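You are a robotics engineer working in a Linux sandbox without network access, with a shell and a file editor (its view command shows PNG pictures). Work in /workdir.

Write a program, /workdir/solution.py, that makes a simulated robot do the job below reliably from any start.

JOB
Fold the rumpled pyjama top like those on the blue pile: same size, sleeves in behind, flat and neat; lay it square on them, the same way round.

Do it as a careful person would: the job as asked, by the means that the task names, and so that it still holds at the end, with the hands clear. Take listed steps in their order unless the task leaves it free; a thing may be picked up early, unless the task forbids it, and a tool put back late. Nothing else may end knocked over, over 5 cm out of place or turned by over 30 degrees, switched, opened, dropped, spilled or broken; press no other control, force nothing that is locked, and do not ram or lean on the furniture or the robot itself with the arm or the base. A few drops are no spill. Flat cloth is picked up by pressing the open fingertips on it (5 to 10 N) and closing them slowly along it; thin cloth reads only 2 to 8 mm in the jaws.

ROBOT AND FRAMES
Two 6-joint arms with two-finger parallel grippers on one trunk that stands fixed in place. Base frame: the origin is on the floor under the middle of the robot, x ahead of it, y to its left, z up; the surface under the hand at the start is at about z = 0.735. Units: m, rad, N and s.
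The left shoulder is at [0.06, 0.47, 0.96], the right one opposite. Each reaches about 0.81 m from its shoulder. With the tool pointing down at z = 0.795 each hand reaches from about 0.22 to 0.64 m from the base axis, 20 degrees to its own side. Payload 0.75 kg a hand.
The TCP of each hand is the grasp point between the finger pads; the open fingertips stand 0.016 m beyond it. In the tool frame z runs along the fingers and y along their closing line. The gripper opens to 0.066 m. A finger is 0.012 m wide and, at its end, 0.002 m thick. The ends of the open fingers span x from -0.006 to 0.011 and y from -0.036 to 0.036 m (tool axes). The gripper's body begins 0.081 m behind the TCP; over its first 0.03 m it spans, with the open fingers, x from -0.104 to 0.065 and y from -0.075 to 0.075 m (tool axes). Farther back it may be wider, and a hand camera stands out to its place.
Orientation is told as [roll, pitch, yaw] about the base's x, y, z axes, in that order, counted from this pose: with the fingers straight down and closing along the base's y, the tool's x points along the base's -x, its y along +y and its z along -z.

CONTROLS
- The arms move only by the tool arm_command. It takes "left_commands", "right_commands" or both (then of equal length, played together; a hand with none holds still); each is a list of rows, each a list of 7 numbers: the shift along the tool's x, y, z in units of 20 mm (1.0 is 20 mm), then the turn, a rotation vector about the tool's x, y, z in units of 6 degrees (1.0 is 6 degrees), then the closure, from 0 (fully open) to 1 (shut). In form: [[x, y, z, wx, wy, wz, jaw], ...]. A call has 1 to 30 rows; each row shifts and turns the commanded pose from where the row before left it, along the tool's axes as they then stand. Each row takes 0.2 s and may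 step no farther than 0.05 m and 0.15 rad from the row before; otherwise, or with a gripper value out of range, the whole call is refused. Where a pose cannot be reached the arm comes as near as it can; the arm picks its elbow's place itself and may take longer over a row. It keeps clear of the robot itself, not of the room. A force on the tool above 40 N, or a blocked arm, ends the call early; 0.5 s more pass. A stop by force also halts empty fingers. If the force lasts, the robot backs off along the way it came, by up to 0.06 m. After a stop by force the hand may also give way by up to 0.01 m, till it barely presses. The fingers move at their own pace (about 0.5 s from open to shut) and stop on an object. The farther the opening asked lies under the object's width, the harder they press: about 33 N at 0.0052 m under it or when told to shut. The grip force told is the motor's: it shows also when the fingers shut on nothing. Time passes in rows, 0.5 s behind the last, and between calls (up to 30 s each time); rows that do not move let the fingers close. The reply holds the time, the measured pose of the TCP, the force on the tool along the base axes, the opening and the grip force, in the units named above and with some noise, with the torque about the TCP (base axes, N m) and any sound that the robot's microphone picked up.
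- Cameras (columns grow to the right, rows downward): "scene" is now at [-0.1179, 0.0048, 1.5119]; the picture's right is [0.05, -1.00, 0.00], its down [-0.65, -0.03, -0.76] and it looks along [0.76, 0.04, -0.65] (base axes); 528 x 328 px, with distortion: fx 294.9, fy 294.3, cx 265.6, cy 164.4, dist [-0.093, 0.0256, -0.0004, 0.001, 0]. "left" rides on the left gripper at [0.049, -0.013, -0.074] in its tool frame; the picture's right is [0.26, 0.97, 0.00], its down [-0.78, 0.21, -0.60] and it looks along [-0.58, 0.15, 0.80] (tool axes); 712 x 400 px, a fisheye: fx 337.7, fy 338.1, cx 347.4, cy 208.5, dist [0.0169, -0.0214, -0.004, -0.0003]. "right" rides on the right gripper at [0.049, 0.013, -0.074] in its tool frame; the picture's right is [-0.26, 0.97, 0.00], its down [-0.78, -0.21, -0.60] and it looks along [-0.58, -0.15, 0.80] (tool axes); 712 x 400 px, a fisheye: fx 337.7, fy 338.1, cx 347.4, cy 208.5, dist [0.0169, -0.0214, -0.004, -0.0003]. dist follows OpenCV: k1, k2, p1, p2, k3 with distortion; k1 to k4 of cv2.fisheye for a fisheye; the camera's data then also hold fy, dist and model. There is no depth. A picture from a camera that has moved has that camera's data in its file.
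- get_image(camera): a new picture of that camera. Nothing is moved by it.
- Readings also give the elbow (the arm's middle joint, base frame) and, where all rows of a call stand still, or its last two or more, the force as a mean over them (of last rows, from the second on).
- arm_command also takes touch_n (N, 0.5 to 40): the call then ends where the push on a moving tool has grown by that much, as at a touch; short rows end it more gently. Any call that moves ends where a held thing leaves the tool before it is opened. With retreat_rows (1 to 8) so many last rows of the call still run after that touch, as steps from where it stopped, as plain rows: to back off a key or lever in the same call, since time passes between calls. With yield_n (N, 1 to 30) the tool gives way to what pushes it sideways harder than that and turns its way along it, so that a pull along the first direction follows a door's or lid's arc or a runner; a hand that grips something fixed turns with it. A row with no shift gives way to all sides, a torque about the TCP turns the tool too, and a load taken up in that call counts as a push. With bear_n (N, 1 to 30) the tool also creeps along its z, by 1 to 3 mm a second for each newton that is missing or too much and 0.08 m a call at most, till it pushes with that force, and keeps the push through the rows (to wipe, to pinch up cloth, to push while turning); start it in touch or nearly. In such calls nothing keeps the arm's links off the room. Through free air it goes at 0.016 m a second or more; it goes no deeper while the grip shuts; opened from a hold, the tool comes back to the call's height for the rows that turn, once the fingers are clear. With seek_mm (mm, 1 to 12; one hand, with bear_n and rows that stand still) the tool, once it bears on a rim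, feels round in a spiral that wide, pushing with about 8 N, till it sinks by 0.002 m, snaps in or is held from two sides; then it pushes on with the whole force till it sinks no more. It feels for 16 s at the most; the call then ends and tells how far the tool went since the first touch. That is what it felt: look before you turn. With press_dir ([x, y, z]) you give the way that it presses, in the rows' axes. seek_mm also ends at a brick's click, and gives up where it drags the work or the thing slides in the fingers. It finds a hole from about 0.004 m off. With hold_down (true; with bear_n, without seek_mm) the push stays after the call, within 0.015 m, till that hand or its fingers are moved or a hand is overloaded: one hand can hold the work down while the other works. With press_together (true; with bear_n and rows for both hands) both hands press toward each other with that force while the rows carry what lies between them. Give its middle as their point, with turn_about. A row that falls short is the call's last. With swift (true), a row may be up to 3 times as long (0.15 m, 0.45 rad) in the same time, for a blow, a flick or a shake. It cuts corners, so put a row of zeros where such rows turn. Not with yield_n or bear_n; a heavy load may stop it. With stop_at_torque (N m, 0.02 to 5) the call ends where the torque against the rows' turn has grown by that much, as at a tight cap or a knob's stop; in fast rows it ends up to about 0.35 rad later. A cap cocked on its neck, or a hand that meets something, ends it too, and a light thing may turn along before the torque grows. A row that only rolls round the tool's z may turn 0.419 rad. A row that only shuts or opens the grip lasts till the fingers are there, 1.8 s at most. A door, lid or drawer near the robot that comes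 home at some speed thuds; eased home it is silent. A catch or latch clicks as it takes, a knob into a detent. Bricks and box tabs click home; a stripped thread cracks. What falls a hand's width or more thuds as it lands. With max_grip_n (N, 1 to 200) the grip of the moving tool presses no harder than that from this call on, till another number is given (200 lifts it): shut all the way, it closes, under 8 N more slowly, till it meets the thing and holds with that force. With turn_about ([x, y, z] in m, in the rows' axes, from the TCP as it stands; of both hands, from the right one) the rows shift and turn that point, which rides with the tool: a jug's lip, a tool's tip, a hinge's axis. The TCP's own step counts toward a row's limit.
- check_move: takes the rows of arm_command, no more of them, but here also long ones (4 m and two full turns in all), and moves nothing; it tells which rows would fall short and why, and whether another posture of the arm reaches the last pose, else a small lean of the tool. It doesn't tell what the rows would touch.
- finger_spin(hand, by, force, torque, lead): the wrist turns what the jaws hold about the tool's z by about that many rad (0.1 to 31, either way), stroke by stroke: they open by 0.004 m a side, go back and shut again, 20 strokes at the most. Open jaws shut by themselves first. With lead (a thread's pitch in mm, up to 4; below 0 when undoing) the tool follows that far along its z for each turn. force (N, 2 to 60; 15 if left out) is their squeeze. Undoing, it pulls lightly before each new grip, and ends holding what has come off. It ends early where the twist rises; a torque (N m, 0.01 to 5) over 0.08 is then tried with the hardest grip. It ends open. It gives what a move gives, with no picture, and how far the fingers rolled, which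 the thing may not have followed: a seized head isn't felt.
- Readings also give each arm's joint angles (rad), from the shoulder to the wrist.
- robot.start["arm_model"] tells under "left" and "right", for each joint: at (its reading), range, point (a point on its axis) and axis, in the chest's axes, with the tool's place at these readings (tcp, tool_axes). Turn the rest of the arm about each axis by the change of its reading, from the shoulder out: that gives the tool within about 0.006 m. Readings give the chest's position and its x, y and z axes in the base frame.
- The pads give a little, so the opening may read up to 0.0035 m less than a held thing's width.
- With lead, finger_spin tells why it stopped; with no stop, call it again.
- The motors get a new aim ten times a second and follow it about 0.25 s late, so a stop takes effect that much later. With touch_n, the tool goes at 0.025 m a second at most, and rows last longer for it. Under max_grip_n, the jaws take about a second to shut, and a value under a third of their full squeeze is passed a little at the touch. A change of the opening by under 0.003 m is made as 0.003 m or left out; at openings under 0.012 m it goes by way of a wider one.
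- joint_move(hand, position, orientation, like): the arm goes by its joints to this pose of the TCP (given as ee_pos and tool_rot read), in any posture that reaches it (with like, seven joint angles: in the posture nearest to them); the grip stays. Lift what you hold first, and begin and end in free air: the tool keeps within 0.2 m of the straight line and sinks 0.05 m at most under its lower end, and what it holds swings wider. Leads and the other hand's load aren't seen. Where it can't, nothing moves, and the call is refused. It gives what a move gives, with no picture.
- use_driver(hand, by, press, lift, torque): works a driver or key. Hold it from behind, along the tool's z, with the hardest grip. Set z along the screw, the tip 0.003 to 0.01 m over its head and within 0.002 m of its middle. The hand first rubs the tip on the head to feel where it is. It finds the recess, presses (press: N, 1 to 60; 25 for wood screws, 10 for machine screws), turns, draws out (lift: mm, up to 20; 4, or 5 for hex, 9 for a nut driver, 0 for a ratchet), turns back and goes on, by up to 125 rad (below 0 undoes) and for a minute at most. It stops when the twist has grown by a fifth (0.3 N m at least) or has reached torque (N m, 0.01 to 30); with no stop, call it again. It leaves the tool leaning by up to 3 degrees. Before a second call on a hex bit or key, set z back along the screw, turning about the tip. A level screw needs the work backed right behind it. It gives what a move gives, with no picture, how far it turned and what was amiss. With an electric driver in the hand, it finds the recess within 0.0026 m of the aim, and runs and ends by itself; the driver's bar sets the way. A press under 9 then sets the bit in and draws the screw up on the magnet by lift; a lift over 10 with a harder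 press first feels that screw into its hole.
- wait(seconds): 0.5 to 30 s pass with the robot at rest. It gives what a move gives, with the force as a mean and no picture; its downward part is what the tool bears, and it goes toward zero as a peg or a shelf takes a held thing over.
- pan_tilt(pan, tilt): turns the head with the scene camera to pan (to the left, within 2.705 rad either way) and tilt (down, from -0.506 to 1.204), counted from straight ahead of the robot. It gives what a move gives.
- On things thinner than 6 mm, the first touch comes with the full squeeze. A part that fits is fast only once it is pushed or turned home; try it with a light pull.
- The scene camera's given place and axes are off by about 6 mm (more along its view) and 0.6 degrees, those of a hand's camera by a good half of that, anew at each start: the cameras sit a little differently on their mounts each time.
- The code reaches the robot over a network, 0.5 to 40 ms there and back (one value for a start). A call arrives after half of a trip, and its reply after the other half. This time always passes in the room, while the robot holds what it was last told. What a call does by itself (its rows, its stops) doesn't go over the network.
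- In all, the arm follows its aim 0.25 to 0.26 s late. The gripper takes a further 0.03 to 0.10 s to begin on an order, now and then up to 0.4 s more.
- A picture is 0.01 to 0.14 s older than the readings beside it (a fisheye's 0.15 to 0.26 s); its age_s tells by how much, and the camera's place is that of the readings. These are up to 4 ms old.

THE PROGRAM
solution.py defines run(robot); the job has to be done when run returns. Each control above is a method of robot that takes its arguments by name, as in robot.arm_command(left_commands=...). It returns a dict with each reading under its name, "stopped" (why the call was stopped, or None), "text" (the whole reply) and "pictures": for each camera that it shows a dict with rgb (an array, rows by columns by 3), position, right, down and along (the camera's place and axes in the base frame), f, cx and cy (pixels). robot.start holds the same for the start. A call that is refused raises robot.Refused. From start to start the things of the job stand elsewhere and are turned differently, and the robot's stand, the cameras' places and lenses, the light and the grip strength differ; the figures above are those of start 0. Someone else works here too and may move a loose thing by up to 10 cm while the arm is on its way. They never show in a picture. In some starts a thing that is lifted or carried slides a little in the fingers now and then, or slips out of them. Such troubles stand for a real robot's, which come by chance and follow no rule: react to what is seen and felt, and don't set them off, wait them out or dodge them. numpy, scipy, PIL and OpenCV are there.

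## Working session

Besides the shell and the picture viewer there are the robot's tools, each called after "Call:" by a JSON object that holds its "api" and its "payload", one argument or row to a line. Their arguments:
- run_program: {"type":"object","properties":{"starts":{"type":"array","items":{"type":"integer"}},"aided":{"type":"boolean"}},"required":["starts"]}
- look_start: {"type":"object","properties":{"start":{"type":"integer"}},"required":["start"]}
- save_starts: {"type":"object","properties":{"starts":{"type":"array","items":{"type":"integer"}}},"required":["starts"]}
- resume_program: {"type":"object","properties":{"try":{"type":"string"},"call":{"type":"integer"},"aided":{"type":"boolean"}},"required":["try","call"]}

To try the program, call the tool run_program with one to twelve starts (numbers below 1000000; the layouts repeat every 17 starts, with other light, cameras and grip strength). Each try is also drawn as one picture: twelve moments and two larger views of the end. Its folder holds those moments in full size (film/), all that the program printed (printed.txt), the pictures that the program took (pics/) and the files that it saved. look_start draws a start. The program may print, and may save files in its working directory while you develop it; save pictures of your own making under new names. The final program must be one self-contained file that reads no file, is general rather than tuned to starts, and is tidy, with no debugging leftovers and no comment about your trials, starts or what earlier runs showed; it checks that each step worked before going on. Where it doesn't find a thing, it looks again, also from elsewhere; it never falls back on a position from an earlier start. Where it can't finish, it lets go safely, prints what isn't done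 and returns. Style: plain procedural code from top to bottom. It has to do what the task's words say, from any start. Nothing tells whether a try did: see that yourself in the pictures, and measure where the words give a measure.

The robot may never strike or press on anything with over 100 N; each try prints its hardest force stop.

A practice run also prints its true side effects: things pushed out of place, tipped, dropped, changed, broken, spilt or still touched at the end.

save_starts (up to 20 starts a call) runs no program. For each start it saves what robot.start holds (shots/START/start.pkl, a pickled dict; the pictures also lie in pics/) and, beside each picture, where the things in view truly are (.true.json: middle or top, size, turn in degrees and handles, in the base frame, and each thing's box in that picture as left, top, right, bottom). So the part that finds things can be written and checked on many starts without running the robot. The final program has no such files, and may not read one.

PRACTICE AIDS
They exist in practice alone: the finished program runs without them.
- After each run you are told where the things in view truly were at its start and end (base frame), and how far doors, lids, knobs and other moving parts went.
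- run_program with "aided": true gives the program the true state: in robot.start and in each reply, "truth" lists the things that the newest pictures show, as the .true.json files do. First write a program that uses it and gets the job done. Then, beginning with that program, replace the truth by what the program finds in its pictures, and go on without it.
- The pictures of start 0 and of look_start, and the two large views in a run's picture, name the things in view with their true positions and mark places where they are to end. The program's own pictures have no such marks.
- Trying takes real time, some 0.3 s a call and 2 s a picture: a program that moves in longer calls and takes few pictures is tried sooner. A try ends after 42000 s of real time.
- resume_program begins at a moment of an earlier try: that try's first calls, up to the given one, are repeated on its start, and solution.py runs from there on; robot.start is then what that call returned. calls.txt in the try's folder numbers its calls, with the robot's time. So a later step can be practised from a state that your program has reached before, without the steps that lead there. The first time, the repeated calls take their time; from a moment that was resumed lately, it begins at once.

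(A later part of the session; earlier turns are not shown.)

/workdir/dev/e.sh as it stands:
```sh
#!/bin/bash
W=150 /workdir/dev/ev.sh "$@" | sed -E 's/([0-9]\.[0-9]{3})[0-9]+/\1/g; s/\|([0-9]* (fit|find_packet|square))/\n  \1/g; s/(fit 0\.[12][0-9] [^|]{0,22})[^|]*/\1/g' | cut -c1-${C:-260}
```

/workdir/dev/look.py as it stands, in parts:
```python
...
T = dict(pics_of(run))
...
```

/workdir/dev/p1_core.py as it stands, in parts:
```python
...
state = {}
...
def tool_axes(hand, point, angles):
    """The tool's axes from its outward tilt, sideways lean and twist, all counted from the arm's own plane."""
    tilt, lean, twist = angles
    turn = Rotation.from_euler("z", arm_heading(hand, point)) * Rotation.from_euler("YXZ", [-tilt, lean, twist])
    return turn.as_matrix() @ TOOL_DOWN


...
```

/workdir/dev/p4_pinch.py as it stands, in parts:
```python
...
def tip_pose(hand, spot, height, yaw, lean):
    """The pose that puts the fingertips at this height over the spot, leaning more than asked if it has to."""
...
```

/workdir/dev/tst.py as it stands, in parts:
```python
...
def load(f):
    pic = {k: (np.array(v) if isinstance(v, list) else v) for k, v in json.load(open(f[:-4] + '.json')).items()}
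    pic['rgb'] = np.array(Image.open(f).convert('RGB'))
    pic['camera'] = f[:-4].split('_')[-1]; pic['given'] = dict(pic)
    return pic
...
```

```bash
cd /workdir/dev; cat ev.sh; C=330 ./e.sh 41 | head -120; python3 fv.py 41 55 56 63 51 54
```

```text
#!/bin/bash
# ev.sh RUN [START...] : events only
r=$(printf %03d $1); shift; ds="$@"; [ -z "$ds" ] && ds=$(ls -d /workdir/runs/${r}_start* | sed 's/.*start//')
for s in $ds; do echo "== $s"; grep -E "< (take_lowest|lay_out|spread|pinch|find_packet|turn_over|fold_|lay_on|slide|return_pile)| fit |ready|over |pick_sl| sleeve |lift_pa|widths|square|hanging|!!|Trace|Error|bare|drawn" /workdir/runs/${r}_start$s/log.txt | sed -E 's/^ *([0-9]+)\.[0-9] +[0-9]+/\1/; s/< (\w+) .*-> /\1=/; s/ lane.*//; s/ (hem|nec|sho|sid|sle)-?1:1.0//g; s/#[0-9]+ [0-9]+ .*!!/!!/; s/\[ */[/g; s/  */ /g; s/True/T/g; s/False/F/g; s/np.float64//g; s/take_lowest/tl/; s/\{left.*//' | grep -v -E "pinch=T|(turn_over|fold_side|fold_hem_over|slide|lay_on_pile|spread)=T|sleeve_hand" | cut -c1-${W:-130} | tr '\n' '|'; echo; done
== 51
26 tl=0.246|43 tl=0.428|47 hanging 0.355 0.265|49 hanging 0.348 0.256|59 lay_out=right
  59 fit 0.45 [0.471 -0.141] -42 [1.015 1.017] hem-1:0.0 hem1:0.0 sid-1:0.0 sid1:0.5 sle-1:0.2|83 draw_over=None
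  86 fit 0.68 [0.374 -0.283] -88 [1.011 0.947] hem-1:0.6 hem1:0.6 nec-1:0.5 nec1:0.8 sle1:0.9|107 draw_over=None
  110 fit 0.94 [0.379 -0.262] -90 [1. 0.995] sid1:0.9 sle1:0.9
  133 fit 0.89 [0.403 -0.254] -90 [1.006 1. ] hem1:0.7 sid1:0.9|133 widths [0.18 0.174 0.176 0.166 0.148]|146 drawn [0.008 0.151] {'left': array([0.469, -0.041]), 'right': array([0.363, -0.05 ])}
  156 find_packet={centre:[0.419 0.001], angle:-1.690, size:[0.218 0.184], fill:0.969}|160 bare 0 1323
  170 find_packet={centre:[0.439 -0.137], angle:3.157, size:[0.224 0.177], fill:0.977}|173 bare 58 1284
  181 find_packet={centre:[0.439 -0.137], angle:3.157, size:[0.224 0.177], fill:0.977}|196 bare 0 1204|197 lift_packet=|205 over -0.004 [[0, 0, 0, 0, 0, 0, 0], [0, 0, 2, 3, 5, 6, 4], [0, 0, 0, 0, 0, 0, 0], [9, 10, 8, 0, 0, 0, 0]]
  212 square [-0.012 0.018] 0.0 [[-12, -13, -12, -12, -12, -11, -14], [-14, 6, 8, 8, 7, 7, 4], [-2, -5, -28, -29, -4, 0, -1], [10, 11, 12, 8, 4, 3, -4]]|222 bare 61 1109|229 return_pile=F|
== 54
26 tl=0.270|40 tl=0.440|44 hanging 0.329 0.247|46 hanging 0.357 0.240|55 lay_out=right
  55 fit 0.46 [0.461 -0.139] -45 [1.016 1.036] hem-1:0.0 hem1:0.0 sid-1:0.0 sid1:0.6 sle-1:0.1|74 draw_over=None
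  77 fit 0.77 [0.352 -0.262] -94 [0.996 0.985] hem1:0.9 sid-1:0.9 sle1:0.9
  99 fit 0.97 [0.392 -0.252] -88 [0.984 0.981] hem-1:0.8|99 widths [0.17 0.174 0.168 0.166 0.162]|113 drawn [-0.001 0.149] {'left': array([0.457, -0.042]), 'right': array([0.339, -0.054])}
  123 find_packet={centre:[0.396 0.004], angle:-1.527, size:[0.213 0.182], fill:0.961}|128 bare 0 1293
  138 find_packet={centre:[0.436 -0.135], angle:3.104, size:[0.221 0.175], fill:0.981}|140 bare 4 1155
  149 find_packet={centre:[0.436 -0.135], angle:3.104, size:[0.221 0.175], fill:0.980}|164 bare 0 1082|165 lift_packet=|173 over -0.013 [[0, 0, 0, 0, 0, 0, 0], [0, 0, 0, 0, 0, 0, 0], [0, 0, 0, 0, 0, 0, 0], [13, 13, 14, 13, 11, 0, 0]]|181 over -0.006 [[0, 0, 0, 0, 0, 0, 0], [0, 0, 0, 0, 0, 3, 4], [0, 0, 0, 0, 1, 2, 4], [6, 10, 11
  188 square F 0.0 [[-10, -13, -14, -12, -8, -6, -2], [-14, -6, -5, -2, 2, 4, 5], [0, -2, 0, 0, 2, 5, 8], [8, 10, 13, 14, 14, 14, -1]]|218 bare 11 1237|232 !! stopped in row 2 (right hand): the held thing left the tool; the commanded pose is now the measured one|247 tl=0.127|261 tl=0.448|265 hanging 0.369 0.239|267 hanging 0.388
  276 fit 0.43 [0.471 -0.143] -40 [1.015 1.003] hem-1:0.0 hem1:0.0 sid-1:0.0 sid1:0.6 sle-1:0.0|295 draw_over=None
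  298 fit 0.72 [0.359 -0.284] -94 [1.019 0.99 ] hem-1:0.9 nec-1:0.2 sho-1:0.8 sle1:0.5|324 draw_over=None
  328 fit 0.82 [0.362 -0.267] -92 [1.019 0.991] nec-1:0.8 nec1:0.8 sid1:0.9 sle1:0.8|350 draw_over=None
  353 fit 0.74 [0.343 -0.285] -94 [1.01 1.008] hem1:0.9 sho-1:0.8 sid1:0.9 sle1:0.2|374 draw_over=None
  377 fit 0.77 [0.356 -0.264] -93 [1.016 0.998] nec-1:0.9 sle1:0.0|398 draw_over=None
  401 fit 0.76 [0.35 -0.272] -93 [1.007 1.002] sho-1:0.8 sle1:0.1|401 return_pile=T|
== 55
26 tl=0.240|46 tl=0.410|50 hanging 0.214 0.0|70 tl=0.432|74 hanging 0.323 0.241|77 hanging 0.340 0.261|86 lay_out=right
  86 fit 0.34 [0.453 -0.059] -41 [1.011 1.029] hem-1:0.0 hem1:0.0 sho-1:0.3 sid-1:0.0 sid1:0.3 sle-1:0.0|98 hanging 0.279 0.171|108 lay_out=right
  108 fit 0.31 [0.325 -0.163] -102 [1.012 0.943] hem-1:0.3 hem1:0.0 nec-1:0.5 sho-1:0.0 sid-1:0.0 sid1:0.3 sle-1:0.0|120 hanging 0.348 0.292|130 lay_out=right
  130 fit 0.40 [0.484 -0.054] -32 [1. 1.025] hem-1:0.0 hem1:0.0 sid-1:0.0 sid1:0.3 sle-1:0.2|142 hanging 0.249 0.162|152 lay_out=right
  152 fit 0.22 [0.565 -0.112] -60 [1.|169 spread=F|219 tl=0.368|235 tl=0.381|239 hanging 0.147 0.0|255 tl=0.420|259 hanging 0.313 0.304|261 hanging 0.312 0.305|270 lay_out=left
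  270 fit 0.33 [0.38 -0.16] -108 [0.985 0.978] hem-1:0.0 hem1:0.0 nec-1:0.5 nec1:0.3 sid-1:0.7 sid1:0.4 sle-1:0.0 sle1:0.3|282 hanging 0.355 0.254|292 lay_out=right
  292 fit 0.51 [0.509 -0.091] -39 [0.999 0.965] hem-1:0.0 hem1:0.0 sid-1:0.0 sid1:0.6 sle-1:0.6|312 draw_over=None
  315 fit 0.61 [0.363 -0.233] -96 [0.99 0.987] hem1:0.9 nec-1:0.2 sid-1:0.5 sle1:0.9|335 draw_over=None
  339 fit 0.77 [0.415 -0.207] -83 [1.012 0.991] sid-1:0.8|359 draw_over=None
  363 fit 0.92 [0.387 -0.226] -87 [1.019 0.999]
  391 fit 0.86 [0.407 -0.22 ] -86 [1.001 1.007] hem1:0.9|391 widths [0.182 0.175 0.173 0.169 0.16 ]|399 !! right hand out of reach, approached as far as the arm can: row 2 (row 2: joint 2 at its end (1 is at the shoulder); short by 0.0 m and 0.0 rad)|410 !! right hand out of reach, approached as far as the arm can: row 11 (row 1
  426 find_packet={centre:[0.396 0.044], angle:-1.599, size:[0.218 0.176], fill:0.976}|431 bare 0 1377
  440 find_packet={centre:[0.497 -0.131], angle:3.104, size:[0.222 0.188], fill:0.962}|443 bare 46 1351
  452 find_packet={centre:[0.497 -0.13 ], angle:3.139, size:[0.223 0.188], fill:0.964}|467 bare 4 1305|468 lift_packet=|476 over -0.005 [[0, 0, 0, 0, 0, 0, 0], [0, 1, 1, 5, 1, 0, 0], [0, 0, 0, 0, 0, 0, 0], [1, 14, 4, 0, 0, 0, 0]]
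  483 square [0.008 -0.006] 0.0 [[14, 3, -12, -8, -2, -5, -12], [-6, 6, 7, 6, 1, -2, -2], [-4, -8, -7, -10, -9, -3, -2], [1, 14, 8, 3, 0, -1, -3]]|492 bare 47 1126|501 return_pile=T|
== 56
7 bare 37 1272|40 tl=0.232|57 tl=0.415|61 hanging 0.333 0.234|64 hanging 0.343 0.238|73 lay_out=right
  73 fit 0.41 [0.424 -0.156] -46 [1.016 1.008] hem-1:0.0 hem1:0.0 sho-1:0.7 sid-1:0.0 sid1:0.6 sle-1:0.1|91 draw_over=None
  94 fit 0.72 [0.383 -0.281] -85 [1.017 0.981] hem-1:0.5 nec-1:0.4 sle1:0.2|114 draw_over=None
  118 fit 0.86 [0.391 -0.248] -86 [1.018 0.982] hem-1:0.9 hem1:0.9 sid1:0.9 sle1:0.9
  140 fit 0.83 [0.422 -0.247] -84 [1.001 0.99 ] hem-1:0.9|140 widths [0.194 0.181 0.177 0.166 0.158]|154 drawn [-0.01 0.146] {'left': array([0.465, -0.016]), 'right': array([0.354, -0.037])}
  165 find_packet={centre:[0.406 -0.001], angle:-1.662, size:[0.217 0.182], fill:0.986}|170 bare 0 1495
  179 find_packet={centre:[0.446 -0.143], angle:3.174, size:[0.22 0.183], fill:0.987}|183 bare 17 1264
  192 find_packet={centre:[0.446 -0.143], angle:3.174, size:[0.22 0.184], fill:0.987}|206 bare 0 1061|208 lift_packet=|215 over 0.000 [[0, 0, 0, 0, 0, 0, 0], [0, 4, 3, 6, 8, 8, 5], [0, 0, 0, 0, 0, 0, 0], [0, 10, 9, 9, 6, 0, 0]]
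  223 square [0.001 -0.006] 0.0 [[1, -8, -8, -6, -8, -7, -2], [4, 10, 9, 8, 8, 8, 7], [-2, -1, -4, -2, -2, -2, 0], [-1, 8, 7, 7, 9, 7, 2]]|232 bare 72 1347|240 return_pile=T|
== 58
44 tl=0.219|59 tl=0.451|62 hanging 0.355 0.244|65 hanging 0.364 0.238|74 lay_out=right
  74 fit 0.55 [0.488 -0.097] -45 [0.986 0.967] hem-1:0.0 hem1:0.0 nec-1:0.9 sid-1:0.1 sid1:0.7 sle-1:0.8|93 draw_over=None
  96 fit 0.70 [0.376 -0.228] -89 [0.983 0.979] hem-1:0.7 hem1:0.9 nec-1:0.5 sle1:0.5|115 draw_over=None
  119 fit 0.49 [0.368 -0.24 ] -88 [1. 0.982] hem-1:0.7 hem1:0.6 sho-1:0.5 sid1:0.0 sle1:0.2|158 tl=0.227|176 tl=0.455|180 hanging 0.272 0.032|197 tl=0.389|201 hanging 0.170 0.0|220 tl=0.408|224 hanging 0.075 0.0|241 tl=0.393|246 hanging 0.114 0.0|262 tl=0.424|266 hanging 0.221 0.0|279 spread=F|305 tl=0.157|319 tl=0.394|323 hangi
== 63
7 bare 23 1175|40 tl=0.286|55 tl=0.423|60 hanging 0.348 0.236|62 hanging 0.368 0.234|71 lay_out=right
  71 fit 0.45 [0.452 -0.153] -43 [1.016 0.987] hem-1:0.0 hem1:0.0 sid-1:0.0 sid1:0.6 sle-1:0.1|91 draw_over=None
  94 fit 0.74 [0.359 -0.285] -90 [1.014 0.975] hem-1:0.5 nec-1:0.6 sle1:0.3|115 draw_over=None
  119 fit 0.85 [0.384 -0.273] -88 [1.018 0.987] sid1:0.9 sle1:0.9
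  147 fit 0.94 [0.385 -0.266] -91 [0.993 0.988] hem1:0.8 nec1:0.9|147 widths [0.178 0.174 0.17 0.17 0.164]|161 drawn [0.001 0.163] {'left': array([0.451, -0.039]), 'right': array([0.331, -0.046])}
  170 find_packet={centre:[0.387 0.002], angle:-1.617, size:[0.213 0.176], fill:0.973}|175 bare 0 1340
  184 find_packet={centre:[0.434 -0.136], angle:3.087, size:[0.217 0.175], fill:0.981}|188 bare 23 1449
  198 find_packet={centre:[0.434 -0.136], angle:3.122, size:[0.217 0.175], fill:0.981}|213 bare 0 1000|214 lift_packet=|222 over -0.003 [[0, 0, 0, 0, 0, 0, 0], [0, 0, 0, 0, 2, 1, 1], [0, 0, 0, 0, 0, 1, 0], [0, 11, 4, 0, 0, 0, 0]]
  229 square [0.015 -0.014] 0.0 [[-4, -10, -8, -10, -12, -12, -14], [-10, -4, -2, 0, 0, 0, 1], [0, 0, -2, -1, -2, 1, 2], [0, 11, 6, 2, -1, -1, -2]]|238 bare 0 1092|247 return_pile=T|
(2000, 1362, 3)
```

View /workdir/pics/a.png

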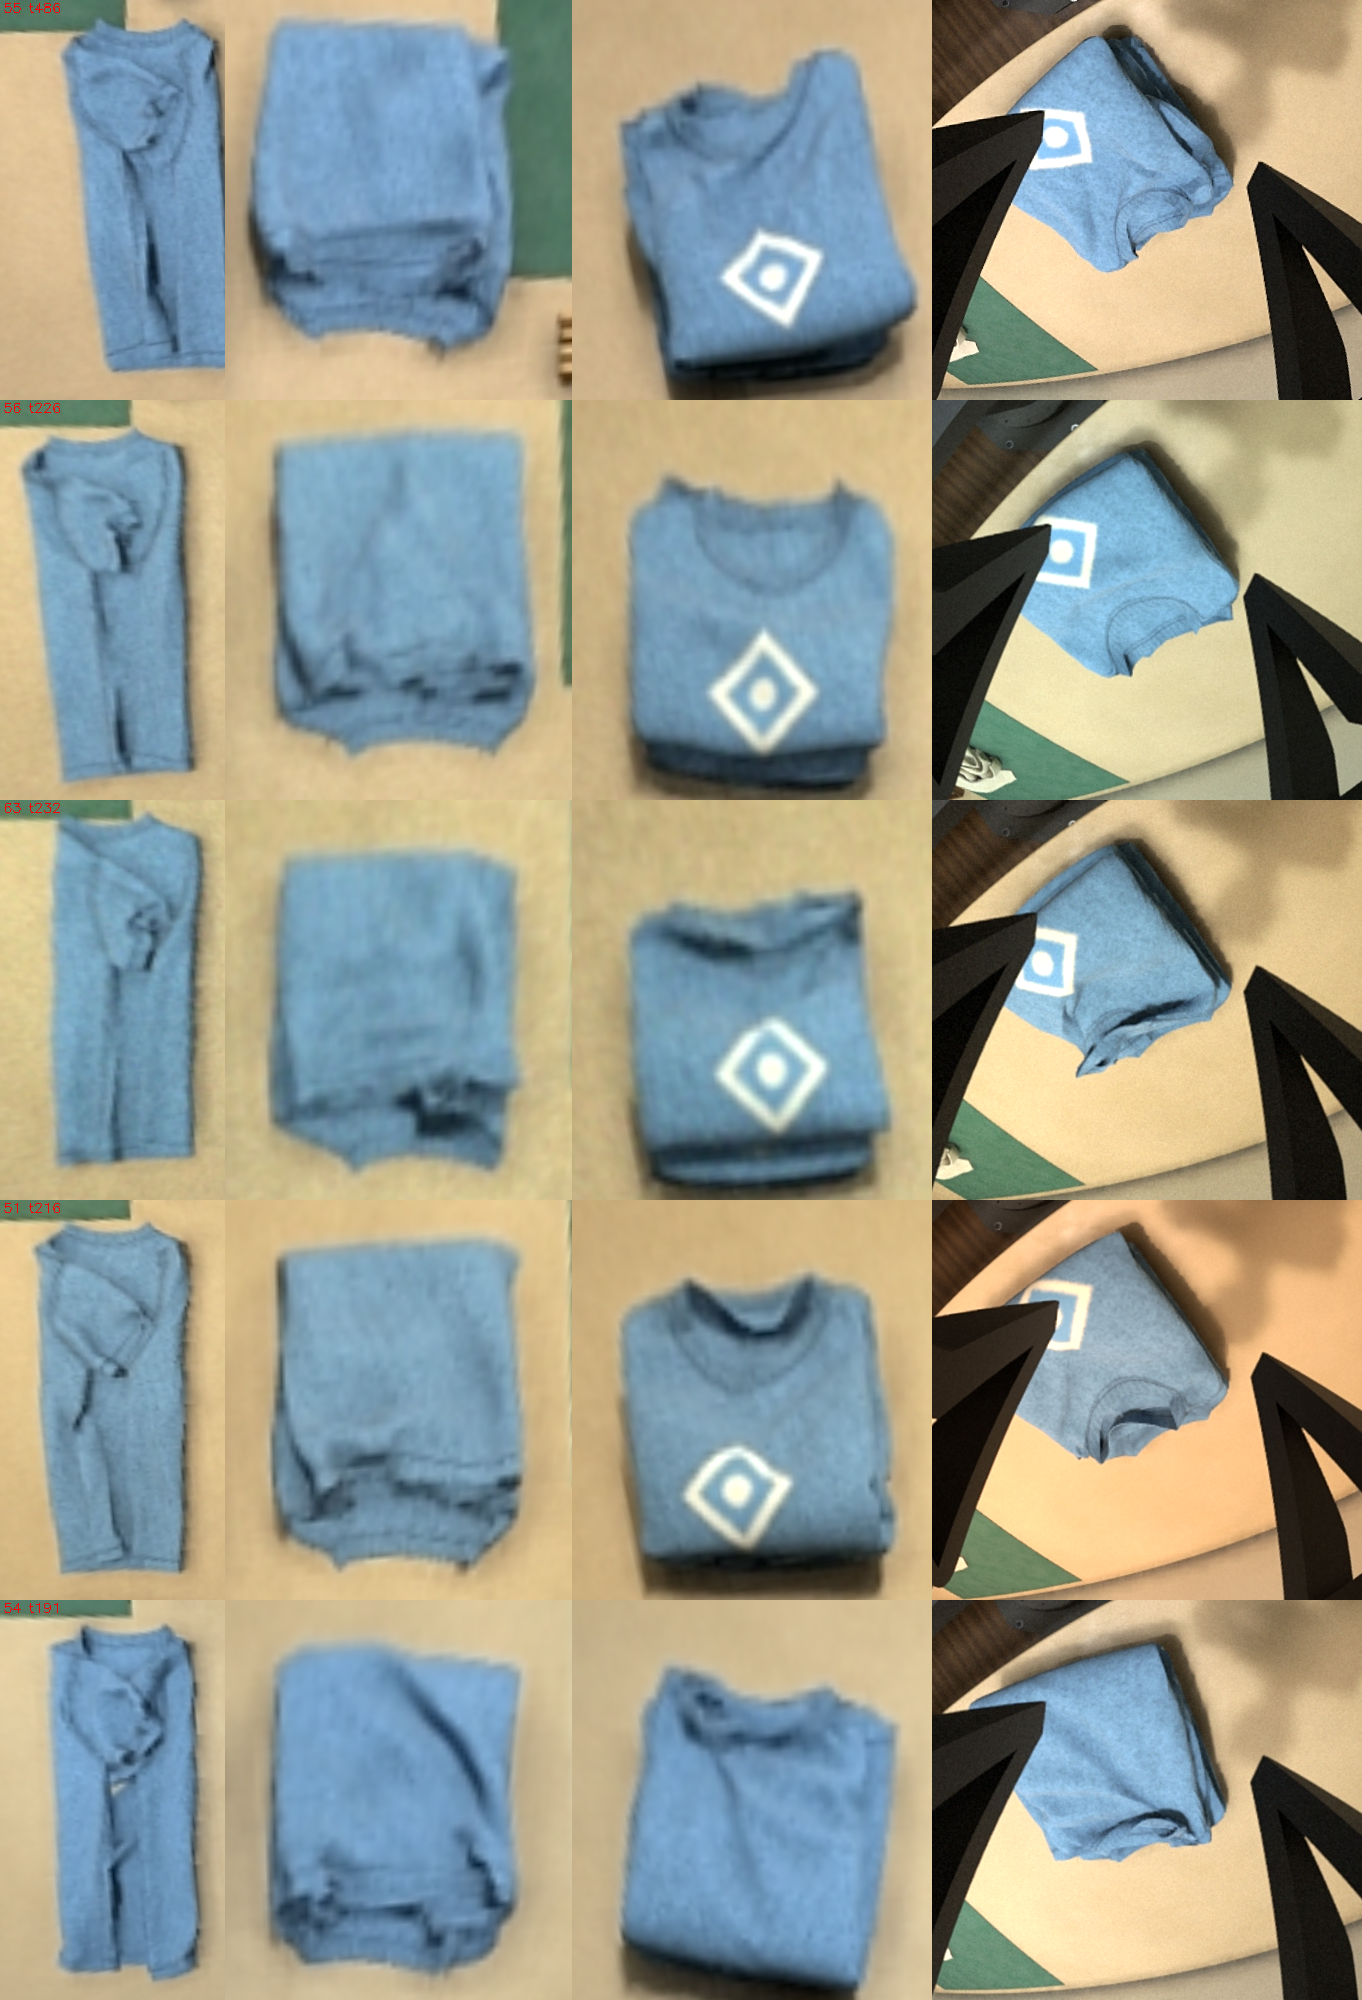

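```bash
cd /workdir/dev; python3 - <<'EOF'
import pickle
st=pickle.load(open('/workdir/runs/041_start51/state.pkl','rb'))
print(st['truth']); print(st['true_pile'])
EOF
cat > tr.py <<'EOF'
# tr.py RUN START... : true place of the top in the frame of the pile's upper slab, at each scene picture after the lay
import sys,re,ast,numpy as np
r=int(sys.argv[1])
for s in sys.argv[2:]:
    print('==',s); on=False
    for l in open(f'/workdir/runs/{r:03d}_start{s}/log.txt'):
        m=re.search(r"^ *([\d.]+).*pic \['(\w+_scene)'\] (\[\[.*\]\]) (\[.*?\]) (\S+) pile (\(.*?\)) (\(.*?\))",l)
        if m:
            c,n=np.array(ast.literal_eval(m.group(3))),np.array(ast.literal_eval(m.group(4))); P=sorted([ast.literal_eval(m.group(k)) for k in (6,7)],key=lambda p:-p[2])
            p=P[0]; a=np.radians(p[3]); A=np.array([[np.cos(a),np.sin(a)],[-np.sin(a),np.cos(a)]])
            f=lambda q: np.round(np.append(A@(np.array(q[:2])-p[:2]),q[2]-0.777)*1000).astype(int).tolist()
            if 0.775<n[2]<0.84 and np.linalg.norm(n[:2]-p[:2])<0.15: print(m.group(1),m.group(2),'pile',p,'low',f(P[1])[:2],'neck',f(n),'hem',f(c[0]),f(c[1]),'cuff',f(c[2]),f(c[3])); on=True
            else: on=False
        elif on and re.search(r' (fine|square) ',l): print('     ',l.strip()[:170].replace('np.float64',''))
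EOF
python3 tr.py 41 51 55 56 63 54; python3 tr.py 40 36 43
```

```text
{'name': 'rumpled pyjama top', 'centre': [0.348, 0.319, 0.792], 'corners': [[0.253, 0.239, 0.793], [0.439, 0.215, 0.784], [0.451, 0.411, 0.786], [0.286, 0.419, 0.777]], 'top_z': 0.827, 'own_corners': [[0.449, 0.367, 0.781], [0.427, 0.285, 0.785], [0.359, 0.36, 0.795], [0.382, 0.28, 0.791]], 'lies_open': 0.25, 'neck': [0.452, 0.313, 0.787]}
[{'name': 'folded pyjama top', 'centre': [0.387, 0.307, 0.766], 'size': [0.189, 0.229, 0.021], 'yaw': -95.0, 'tilt': 0, 'foot_top_z': [0.756, 0.777]}, {'name': 'folded pyjama top', 'centre': [0.397, 0.305, 0.745], 'size': [0.189, 0.229, 0.021], 'yaw': -98.0, 'tilt': 0, 'foot_top_z': [0.733, 0.757]}]
== 51
205.5 154_scene pile (0.409, 0.101, 0.766, 4.0) low [12, 6] neck [9, -3, 35] hem [36, 46, 37] [31, -27, 28] cuff [-30, 41, 21] [-7, -45, 10]
      212.9  2203 square [-0.012  0.018] 0.0 [[-12, -13, -12, -12, -12, -11, -14], [-14, 6, 8, 8, 7, 7, 4], [-2, -5, -28, -29, -4, 0, -1], [10, 11, 12, 8, 4, 3, -4]]
222.3 164_scene pile (0.409, 0.101, 0.766, 4.0) low [12, 6] neck [29, -3, 36] hem [57, 45, 10] [42, -24, 10] cuff [-32, 41, 21] [-3, -45, 13]
229.9 168_scene pile (0.387, 0.307, 0.766, -5.0) low [10, -1] neck [64, 12, 10] hem [57, 65, 4] [42, -18, 8] cuff [-33, 50, 18] [-3, -27, 14]
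== 55
476.2 319_scene pile (0.444, 0.094, 0.766, 6.0) low [12, 8] neck [13, -4, 37] hem [34, 59, 30] [42, -6, 47] cuff [11, 30, 5] [-3, -61, 15]
      483.6  4400 square [ 0.008 -0.006] 0.0 [[14, 3, -12, -8, -2, -5, -12], [-6, 6, 7, 6, 1, -2, -2], [-4, -8, -7, -10, -9, -3, -2], [1, 14, 8, 3, 0, -1, -3]]
      489.0  4405 fine {'score': np.float32(1.2091604), 'centre': array([0.44, 0.1 ]), 'angle': (0.1566412965151719), 'size': array([0.201, 0.183])}
492.7 329_scene pile (0.444, 0.094, 0.766, 6.0) low [12, 8] neck [79, -1, 10] hem [56, 53, 11] [64, 0, 11] cuff [10, 31, 4] [-4, -63, 20]
501.1 333_scene pile (0.458, 0.379, 0.766, -21.0) low [8, 6] neck [80, 2, 7] hem [59, 57, 8] [65, 1, 9] cuff [12, 29, 4] [-2, -60, 19]
      501.1  4525 fine {'score': np.float32(1.1327037), 'centre': array([0.456, 0.392]), 'angle': (-0.4363097473092111), 'size': array([0.202, 0.178])}
== 56
215.8 155_scene pile (0.391, 0.092, 0.766, -3.0) low [9, 0] neck [18, -15, 37] hem [33, 54, 33] [42, -27, 51] cuff [-12, 33, 5] [4, -32, 10]
      223.3  2239 square [ 0.001 -0.006] 0.0 [[1, -8, -8, -6, -8, -7, -2], [4, 10, 9, 8, 8, 8, 7], [-2, -1, -4, -2, -2, -2, 0], [-1, 8, 7, 7, 9, 7, 2]]
      228.8  2244 fine {'score': np.float32(1.3246264), 'centre': array([0.388, 0.101]), 'angle': (-0.06575894716684849), 'size': array([0.203, 0.186])}
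232.5 165_scene pile (0.391, 0.092, 0.766, -3.0) low [9, 0] neck [76, -11, 20] hem [69, 49, 18] [73, -24, 12] cuff [-13, 33, 5] [5, -31, 13]
240.2 169_scene pile (0.482, 0.257, 0.766, 21.0) low [10, 5] neck [84, 4, 12] hem [73, 59, 16] [76, -20, 11] cuff [-9, 38, 5] [14, -18, 15]
      240.2  2386 fine {'score': np.float32(1.3167641), 'centre': array([0.481, 0.272]), 'angle': (0.3829049149109805), 'size': array([0.209, 0.188])}
== 63
222.0 160_scene pile (0.391, 0.109, 0.766, 4.0) low [12, 6] neck [10, -31, 32] hem [41, 20, 41] [43, -40, 52] cuff [-40, 51, 32] [19, -32, 13]
      229.7  2318 square [ 0.015 -0.014] 0.0 [[-4, -10, -8, -10, -12, -12, -14], [-10, -4, -2, 0, 0, 0, 1], [0, 0, -2, -1, -2, 1, 2], [0, 11, 6, 2, -1, -1, -2]]
      235.2  2322 fine {'score': np.float32(1.0443742), 'centre': array([0.385, 0.106]), 'angle': (0.07366891108671433), 'size': array([0.197, 0.174])}
238.8 170_scene pile (0.391, 0.109, 0.766, 4.0) low [12, 6] neck [34, -36, 34] hem [66, 19, 17] [78, -21, 16] cuff [-41, 50, 32] [20, -33, 21]
247.1 174_scene pile (0.48, 0.302, 0.766, -26.0) low [6, 6] neck [42, -23, 36] hem [74, 29, 7] [81, -12, 11] cuff [-35, 62, 26] [24, -18, 21]
      247.1  2494 fine {'score': np.float32(1.096353), 'centre': array([0.482, 0.308]), 'angle': (-0.6675815880646334), 'size': array([0.202, 0.187])}
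== 54
173.3 140_scene pile (0.399, 0.105, 0.766, -3.0) low [10, 2] neck [10, 16, 27] hem [36, -49, 44] [27, 52, 51] cuff [-35, -60, 25] [-25, 26, 11]
181.1 146_scene pile (0.399, 0.105, 0.766, -3.0) low [10, 2] neck [14, 18, 28] hem [37, -48, 43] [33, 52, 51] cuff [-35, -56, 19] [-26, 29, 10]
      188.6  1934 square False 0.0 [[-10, -13, -14, -12, -8, -6, -2], [-14, -6, -5, -2, 2, 4, 5], [0, -2, 0, 0, 2, 5, 8], [8, 10, 13, 14, 14, 14, -1]]
      214.3  2152 fine {'score': np.float32(1.1086957), 'centre': array([0.397, 0.1  ]), 'angle': (-0.06139260575392112), 'size': array([0.209, 0.171])}
== 36
190.1 144_scene pile (0.401, 0.106, 0.766, 7.0) low [12, 9] neck [17, -17, 33] hem [34, 48, 41] [30, -69, 41] cuff [-32, 23, 5] [13, -35, 12]
      197.4  1898 square [0.008 0.01 ] 0.0 [[-2, -9, -10, -9, -2, -1, 0], [8, 9, 12, 14, 13, 14, 16], [0, -1, 0, -1, -2, -1, -1], [0, 11, 13, 16, 17, 18, 18]]
      222.9  2160 fine {'score': np.float32(1.0584472), 'centre': array([0.397, 0.106]), 'angle': (0.10259436101600994), 'size': array([0.205, 0.173])}
522.3 347_scene pile (0.401, 0.11, 0.766, 7.0) low [12, 8] neck [14, -4, 42] hem [25, 29, 22] [30, -53, 46] cuff [-22, 11, 9] [-12, -49, 17]
528.6 351_scene pile (0.401, 0.11, 0.766, 7.0) low [12, 8] neck [10, -4, 39] hem [26, 26, 18] [23, -55, 45] cuff [-21, 16, 6] [-19, -42, 17]
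      536.2  4488 square [-0.005  0.011] 0.0 [[-12, -10, -12, -11, -10, -9, -12], [-9, -1, 3, 7, 9, 10, 10], [-6, -6, -5, -5, -5, -3, -4], [14, 13, 11, 10, 10, 12, -2]]
      541.6  4492 fine {'score': np.float32(1.1433594), 'centre': array([0.393, 0.106]), 'angle': (0.05825214423104084), 'size': array([0.19 , 0.187])}
545.1 361_scene pile (0.401, 0.11, 0.766, 7.0) low [12, 8] neck [65, -5, 6] hem [36, 24, 12] [67, -56, 10] cuff [-22, 16, 6] [-21, -42, 18]
554.2 365_scene pile (0.438, 0.436, 0.766, -36.0) low [5, 6] neck [68, 0, 7] hem [40, 29, 11] [68, -52, 10] cuff [-20, 18, 5] [-20, -31, 13]
      554.2  4584 fine {'score': np.float32(0.8498651), 'centre': array([0.439, 0.438]), 'angle': (-0.8869951368997381), 'size': array([0.209, 0.18 ])}
== 43
201.3 152_scene pile (0.393, 0.09, 0.766, 8.0) low [12, 9] neck [20, -10, 30] hem [31, 30, 45] [24, -42, 53] cuff [-29, 73, 19] [32, -33, 14]
      208.9  1971 square [0.016 0.003] 0.0 [[20, 18, 22, 16, 14, 9, 8], [6, 7, 6, 7, 6, 5, 3], [-4, -2, -4, -3, -3, -3, -3], [-2, -2, -3, -2, -4, -3, -4]]
      214.3  1976 fine {'score': np.float32(1.3348949), 'centre': array([0.395, 0.095]), 'angle': (0.12168776662394527), 'size': array([0.226, 0.181])}
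217.9 162_scene pile (0.393, 0.09, 0.766, 8.0) low [12, 9] neck [88, -5, 19] hem [98, 31, 16] [101, -19, 21] cuff [-33, 72, 21] [32, -34, 19]
227.1 166_scene pile (0.509, 0.424, 0.766, -16.0) low [9, 5] neck [93, 4, 12] hem [103, 38, 14] [102, -14, 18] cuff [-32, 77, 20] [32, -25, 21]
      227.1  2158 fine {'score': np.float32(1.1935217), 'centre': array([0.523, 0.436]), 'angle': (-0.4953552203546409), 'size': array([0.228, 0.198])}
```

```bash
cd /workdir/dev; cat > te.py <<'EOF'
# te.py RUN:START... : final truth in the pile's frame
import pickle,sys,numpy as np
for arg in sys.argv[1:]:
    r,s=arg.split(':'); st=pickle.load(open(f'/workdir/runs/{int(r):03d}_start{s}/state.pkl','rb')); T=st['truth']; p=max(st['true_pile'],key=lambda p:p['centre'][2])
    a=np.radians(p['yaw']+90); A=np.array([[np.cos(a),np.sin(a)],[-np.sin(a),np.cos(a)]])
    f=lambda q: np.round(np.append(A@(np.array(q[:2])-p['centre'][:2]),q[2]-0.777)*1000).astype(int).tolist()
    print(arg,'centre',f(T['centre']),'top',round((T['top_z']-0.777)*1000),'corners',sorted(f(c) for c in T['corners']),'neck',f(T['neck']),T['lies_open'])
EOF
python3 te.py 41:51 41:55 41:56 41:63 40:36 40:43 37:30 37:27; python3 two.py 41:51:168 41:56:169 41:63:174 2>&1 | tail -1; cat two.py; cat tst.py
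```

```text
41:51 centre [-40, 9, 15] top 50 corners [[-128, -79, 16], [-110, 103, 0], [55, 109, 9], [60, -87, 7]] neck [64, 12, 10] 0.25
41:55 centre [-19, -3, 14] top 40 corners [[-111, 82, 18], [-95, -101, 21], [72, 102, 7], [84, -76, 32]] neck [80, 2, 7] 0.25
41:56 centre [-15, 5, 14] top 51 corners [[-99, 89, 13], [-86, -95, 16], [75, -90, 13], [96, 79, 16]] neck [84, 4, 12] 0.26
41:63 centre [-15, 10, 16] top 49 corners [[-96, -84, 24], [-86, 98, 13], [78, 91, 15], [87, -83, 7]] neck [42, -23, 36] 0.23
40:36 centre [-29, -1, 14] top 39 corners [[-123, -92, 14], [-98, 102, 13], [71, -97, 1], [71, 90, 2]] neck [68, 0, 7] 0.26
40:43 centre [-5, 11, 14] top 44 corners [[-89, 93, 2], [-85, -82, 19], [104, 92, 7], [105, -86, 10]] neck [93, 4, 12] 0.26
37:30 centre [174, 212, 12] top 37 corners [[55, 234, 10], [159, 83, 17], [203, 356, 13], [314, 205, 11]] neck [249, 278, 6] 0.27
37:27 centre [-337, -323, -30] top 9 corners [[-552, -358, -32], [-413, -427, -39], [-168, -446, -39], [-130, -158, -38]] neck [-552, -358, -32] 0.48
(248, 1600, 3)
# two.py RUN:START:n,n,n RUN:START:n,n ... : like look.py over several runs
exec(open('/workdir/dev/tst.py').read())
Z = int(os.environ.get('Z', 400)); C = eval(os.environ.get('C', '(0.42,-0.03)')); half = int(os.environ.get('H', 105)); ims = []
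for arg in sys.argv[1:]:
    r, s, ns = arg.split(':'); run = f'/workdir/runs/{int(r):03d}_start{s}'
    for n in ns.split(','):
        f = glob.glob(f'{run}/pics/{int(n):03d}_*.png')[0] if n != 'L' else sorted(glob.glob(f'{run}/pics/*scene.png'), key=lambda x: int(os.path.basename(x).split('_')[0]))[-1]
        k = os.path.basename(f)[:-4]
        p = load(f); im = np.clip(p['rgb'] * min(2.2, 205 / np.percentile(p['rgb'], 85)), 0, 255).astype(np.uint8)
        if 'scene' in k:
            hv = int(half * 0.62); c = project(p, np.array([*C, 0.76])); x0, y0 = int(np.clip(c[0] - half, 0, 528 - 2 * half)), int(np.clip(c[1] - hv, 0, 328 - 2 * hv))
            sc = Z / (2 * half); im = cv2.resize(im[y0:y0 + 2 * hv, x0:x0 + 2 * half], None, fx=sc, fy=sc, interpolation=cv2.INTER_CUBIC)
        else: im = cv2.resize(np.ascontiguousarray(im[::-1, ::-1][:, 33:679]), (Z, int(Z * 0.62)), interpolation=cv2.INTER_AREA)
        cv2.putText(im, f'{r}/{s} {k}', (3, 14), 0, 0.45, (255, 0, 0)); ims.append(im)
sheet(ims, int(os.environ.get('COLS', 4)))
import sys, json, glob, pickle, numpy as np, cv2
from PIL import Image
np.set_printoptions(precision=3, suppress=True, linewidth=200)
for _f in sorted(glob.glob('/workdir/dev/p[0-9]_*.py')): exec(compile(open(_f).read(), _f, 'exec'))
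def load(f):
    pic = {k: (np.array(v) if isinstance(v, list) else v) for k, v in json.load(open(f[:-4] + '.json')).items()}
    pic['rgb'] = np.array(Image.open(f).convert('RGB'))
    pic['camera'] = f[:-4].split('_')[-1]; pic['given'] = dict(pic)
    return pic
def setup(start):
    st = pickle.load(open(f'/workdir/shots/{start}/start.pkl', 'rb'))
    state.update(cast={}, mount=np.zeros(6), sightings=[])
    P = {}
    for c, p in st['pictures'].items():
        P[c] = dict(p, camera=c); learn_table_colour(P[c])
    return P
def sheet(ims, cols, name='a'):
    h, w = max(i.shape[0] for i in ims), max(i.shape[1] for i in ims)
    W = np.zeros((h * ((len(ims) + cols - 1) // cols), w * cols, 3), np.uint8)
    for k, i in enumerate(ims): W[h * (k // cols):h * (k // cols) + i.shape[0], w * (k % cols):w * (k % cols) + i.shape[1]] = i
    Image.fromarray(W).save(f'/workdir/pics/{name}.png'); print(W.shape)
def outline(img, m, col=(255, 0, 0)):
    img = np.ascontiguousarray(img).astype(np.uint8)
    cv2.drawContours(img, cv2.findContours(m.astype(np.uint8), cv2.RETR_LIST, cv2.CHAIN_APPROX_NONE)[0], -1, col, 1)
    return img
import re, os
def pics_of(run):
    """[(name, truth 5x3 or None)] from a run's log"""
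    out = []
    for l in open(run + '/log.txt'):
        m = re.search(r"pic \['(\w+)'\](.*)", l)
        if m:
            nums = [float(x) for x in re.findall(r'-?\d+\.?\d*', m.group(2))]
            out.append((m.group(1), np.array(nums[:15]).reshape(5, 3) if len(nums) >= 15 else None))
    return out
def setup_run(run):
    state.update(cast={}, mount=np.zeros(6), sightings=[])
    for c in ('scene', 'left', 'right'): learn_table_colour(load(f'{run}/pics/000_{c}.png'))
COL = [(255,0,0),(255,128,0),(0,255,0),(255,255,0),(255,0,255)]
def marked(pic, T, gain=1.0):
    im = np.clip(pic['rgb'] * gain, 0, 255).astype(np.uint8).copy()
    if T is not None:
        for k, q in enumerate(project(pic, T)): cv2.circle(im, tuple(int(v) for v in q), 2 if pic['camera'] == 'scene' else 5, COL[k], -1)
    return im
def top_view(pic, T=None, z=0.74, x=(0.2, 0.8), y=(-0.4, 0.3), cell=0.00125):
    g = np.stack(np.meshgrid(np.arange(x[1], x[0], -cell), np.arange(y[1], y[0], -cell), [z], indexing='ij'), -1)[:, :, 0]
    im = sample(pic, pic['rgb'], g); im = np.clip(im * min(2.2, 200 / np.percentile(im, 85)), 0, 255).astype(np.uint8)
    if T is not None:
        for k, q in enumerate(T): cv2.circle(im, (int((y[1] - q[1]) / cell), int((x[1] - q[0]) / cell)), 3, COL[k], -1)
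    return im
def map_image(pic, z=0.738, points=None):
    im = sample(pic, pic['rgb'], map_points(z) if points is None else points)
    return np.clip(im * min(2.5, 200 / np.percentile(im, 88)), 0, 255).astype(np.uint8)
def cellxy(p): return np.round((np.asarray(p)[..., ::-1] - MAP_XY[0, 0, ::-1]) / CELL).astype(np.int32)
def draw_fit(im, fit, folded=(), col=(255, 0, 0)):
    cv2.polylines(im, [cellxy(on_top(fit, [(s * a, b) for s in (1, -1) for (a, b), _ in half_shape(s, folded)[::s]]))], True, col, 1)
def upright(im, text=''):
    im = np.ascontiguousarray(im[::-1, ::-1][50:, 130:520])
    for k, t in enumerate(text.split('\n')): cv2.putText(im, t, (3, 13 + 14 * k), 0, 0.42, (0, 0, 0))
    return im
def shows(fit): return f"{fit['score']:.2f} s{fit['scale'].round(2)}\n" + '\n'.join(' '.join(f"{n[:3]}{fit['shows'].get((n, s), 0):.1f}" for n in ('neck', 'shoulder', 'sleeve', 'side', 'hem')) for s in (1, -1))

def run_view(run, name, z=0.738):
    state.update(pickle.load(open(run + '/state.pkl', 'rb')))
    pic = remounted(load(f'{run}/pics/{name}.png'), state['mount'])
    mask, blue = cloth_map(pic, z); hidden = pile_shadow(pic, state['pile'], z, 0.012)
    mask = largest(ndimage.binary_opening(mask & ~hidden, np.ones((3, 3))))
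    return dict(pic=pic, mask=mask, print=print_map(mask, blue), hidden=hidden, z=z)
```

View /workdir/runs/041_start56/film.png

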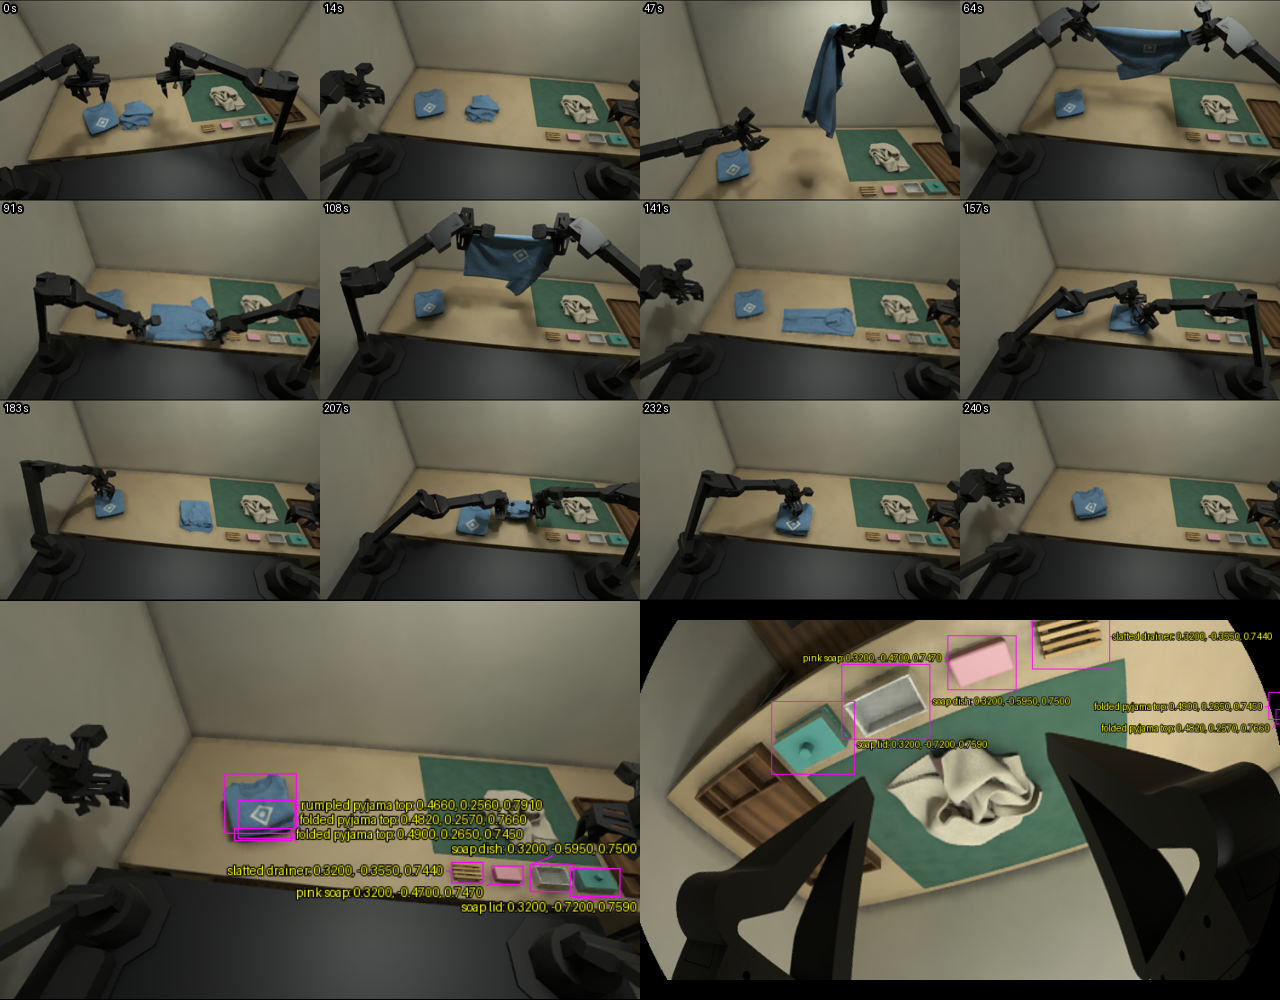

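```bash
cd /workdir/dev; grep -n "19[6-9]\.[0-9] " ../runs/041_start63/log.txt | cut -c1-120 | head; grep -n "19[6-9]\.[0-9]" ../runs/041_start63/calls.txt | cut -c1-100 | head -5
cat > /tmp/c.py <<'EOF'
exec(open('/workdir/dev/tst.py').read())
from scipy.spatial import cKDTree
def body(hand, pose):
    p, a = pose; R = tool_axes(hand, p, a)
    g = np.array([[x,y,z] for x in np.linspace(-0.115,0.07,14) for y in np.linspace(-0.075,0.075,12) for z in np.linspace(-0.081,-0.17,7)]+[[0,0,z] for z in np.linspace(-0.08,0.016,10)])
    return g @ R.T + p
for cx in (0.395, 0.445):
  for lr, ll in (((0.2,0.6),(0,-0.6)), ((0.3,0.65),(-0.1,-0.65)), ((0.35,0.6),(0.0,-0.7)), ((0.35,0.65),(-0.15,-0.7))):
    c = np.array([cx, 0.11]); pr = tip_pose('right', c+[-0.07,0], 0.05, -np.pi/2, lr); B = body('right', pr); T = cKDTree(B); out=[]
    for ac in (-0.06, 0, 0.06):
        d=[]
        for sh in np.linspace(0.4,1,5):
            pl = tip_pose('left', c+[-0.07+0.18*sh, ac*sh], 0.05, np.pi/2, ll); L = body('left', pl); d.append(T.query(L)[0].min())
        out.append(min(d))
    print(cx, lr, ll, np.round(out,3), 'low', B[:,2].min()-0.735, L[:-10,2].min()-0.735, 'minx', B[:,0].min(), pr[1], pl[1], tool_axes('left',*pl)[:,2])
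EOF
python3 /tmp/c.py
```

```text
180: 198.0  1867   #120 12  l[0.239 0.5   1.023] e[-1.  0. -7.] F[ 4. -0. -7.] w64.8 q4=-0.0 r[ 0.24  -0.498  1.028] e[-
181: 198.0  1868   #121 pic ['141_scene'] [[0.362, -0.115, 0.741], [0.344, -0.167, 0.763], [0.46, -0.083, 0.748], [0.387
182: 198.0  1868 pile {'score': np.float32(1.1032609), 'centre': array([0.376, 0.104]), 'angle': np.float64(0.0)}
183: 198.0  1868 fine {'score': np.float32(1.1032609), 'centre': array([0.389, 0.107]), 'angle': np.float64(0.0590396003
184: 198.0  1868 < find_packet (<(380, 581)>, 3.087) -> {centre:[ 0.434 -0.136], angle:3.122, size:[0.217 0.175], fill:0
120:120 198.0 s arm_command
121:121 198.0 s get_image
0.395 (0.2, 0.6) (0, -0.6) [0.001 0.003 0.022] low 0.04832518546326958 0.06371206402232221 minx 0.21265949097099776 [ 0.63   0.063 -2.734] [ 0.365 -0.487  2.256] [ 0.01  -0.565 -0.825]
0.395 (0.3, 0.65) (-0.1, -0.65) [0.003 0.015 0.038] low 0.03254412611363644 0.04881053687070114 minx 0.19571257631203248 [ 0.716 -0.003 -2.712] [ 0.318 -0.586  2.261] [-0.081 -0.606 -0.791]
0.395 (0.35, 0.6) (0.0, -0.7) [0.004 0.012 0.034] low 0.03529918765450435 0.04849411391616665 minx 0.18515138298811598 [ 0.692 -0.064 -2.645] [ 0.44  -0.564  2.293] [ 0.012 -0.644 -0.765]
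0.395 (0.35, 0.65) (-0.15, -0.7) [0.007 0.021 0.044] low 0.030666698572131 0.03747163379990659 minx 0.188091899959601 [ 0.722 -0.044 -2.686] [ 0.314 -0.655  2.271] [-0.124 -0.644 -0.755]
0.445 (0.2, 0.6) (0, -0.6) [0.001 0.003 0.022] low 0.04832518546326958 0.0637120640223221 minx 0.26262432276004144 [ 0.625  0.104 -2.678] [ 0.341 -0.504  2.204] [ 0.009 -0.565 -0.825]
0.445 (0.3, 0.65) (-0.1, -0.65) [0.003 0.015 0.038] low 0.03254412611363644 0.04881053687070114 minx 0.24566522124276224 [ 0.715  0.043 -2.66 ] [ 0.287 -0.6    2.205] [-0.082 -0.606 -0.791]
0.445 (0.35, 0.6) (0.0, -0.7) [0.003 0.012 0.035] low 0.035369426127928594 0.04849411391616676 minx 0.23757588469459387 [ 0.694 -0.02  -2.637] [ 0.412 -0.583  2.241] [ 0.012 -0.644 -0.765]
0.445 (0.35, 0.65) (-0.15, -0.7) [0.007 0.023 0.047] low 0.02819240229873954 0.03747163379990659 minx 0.2376379069749999 [ 0.738  0.002 -2.645] [ 0.278 -0.669  2.213] [-0.125 -0.644 -0.755]
```

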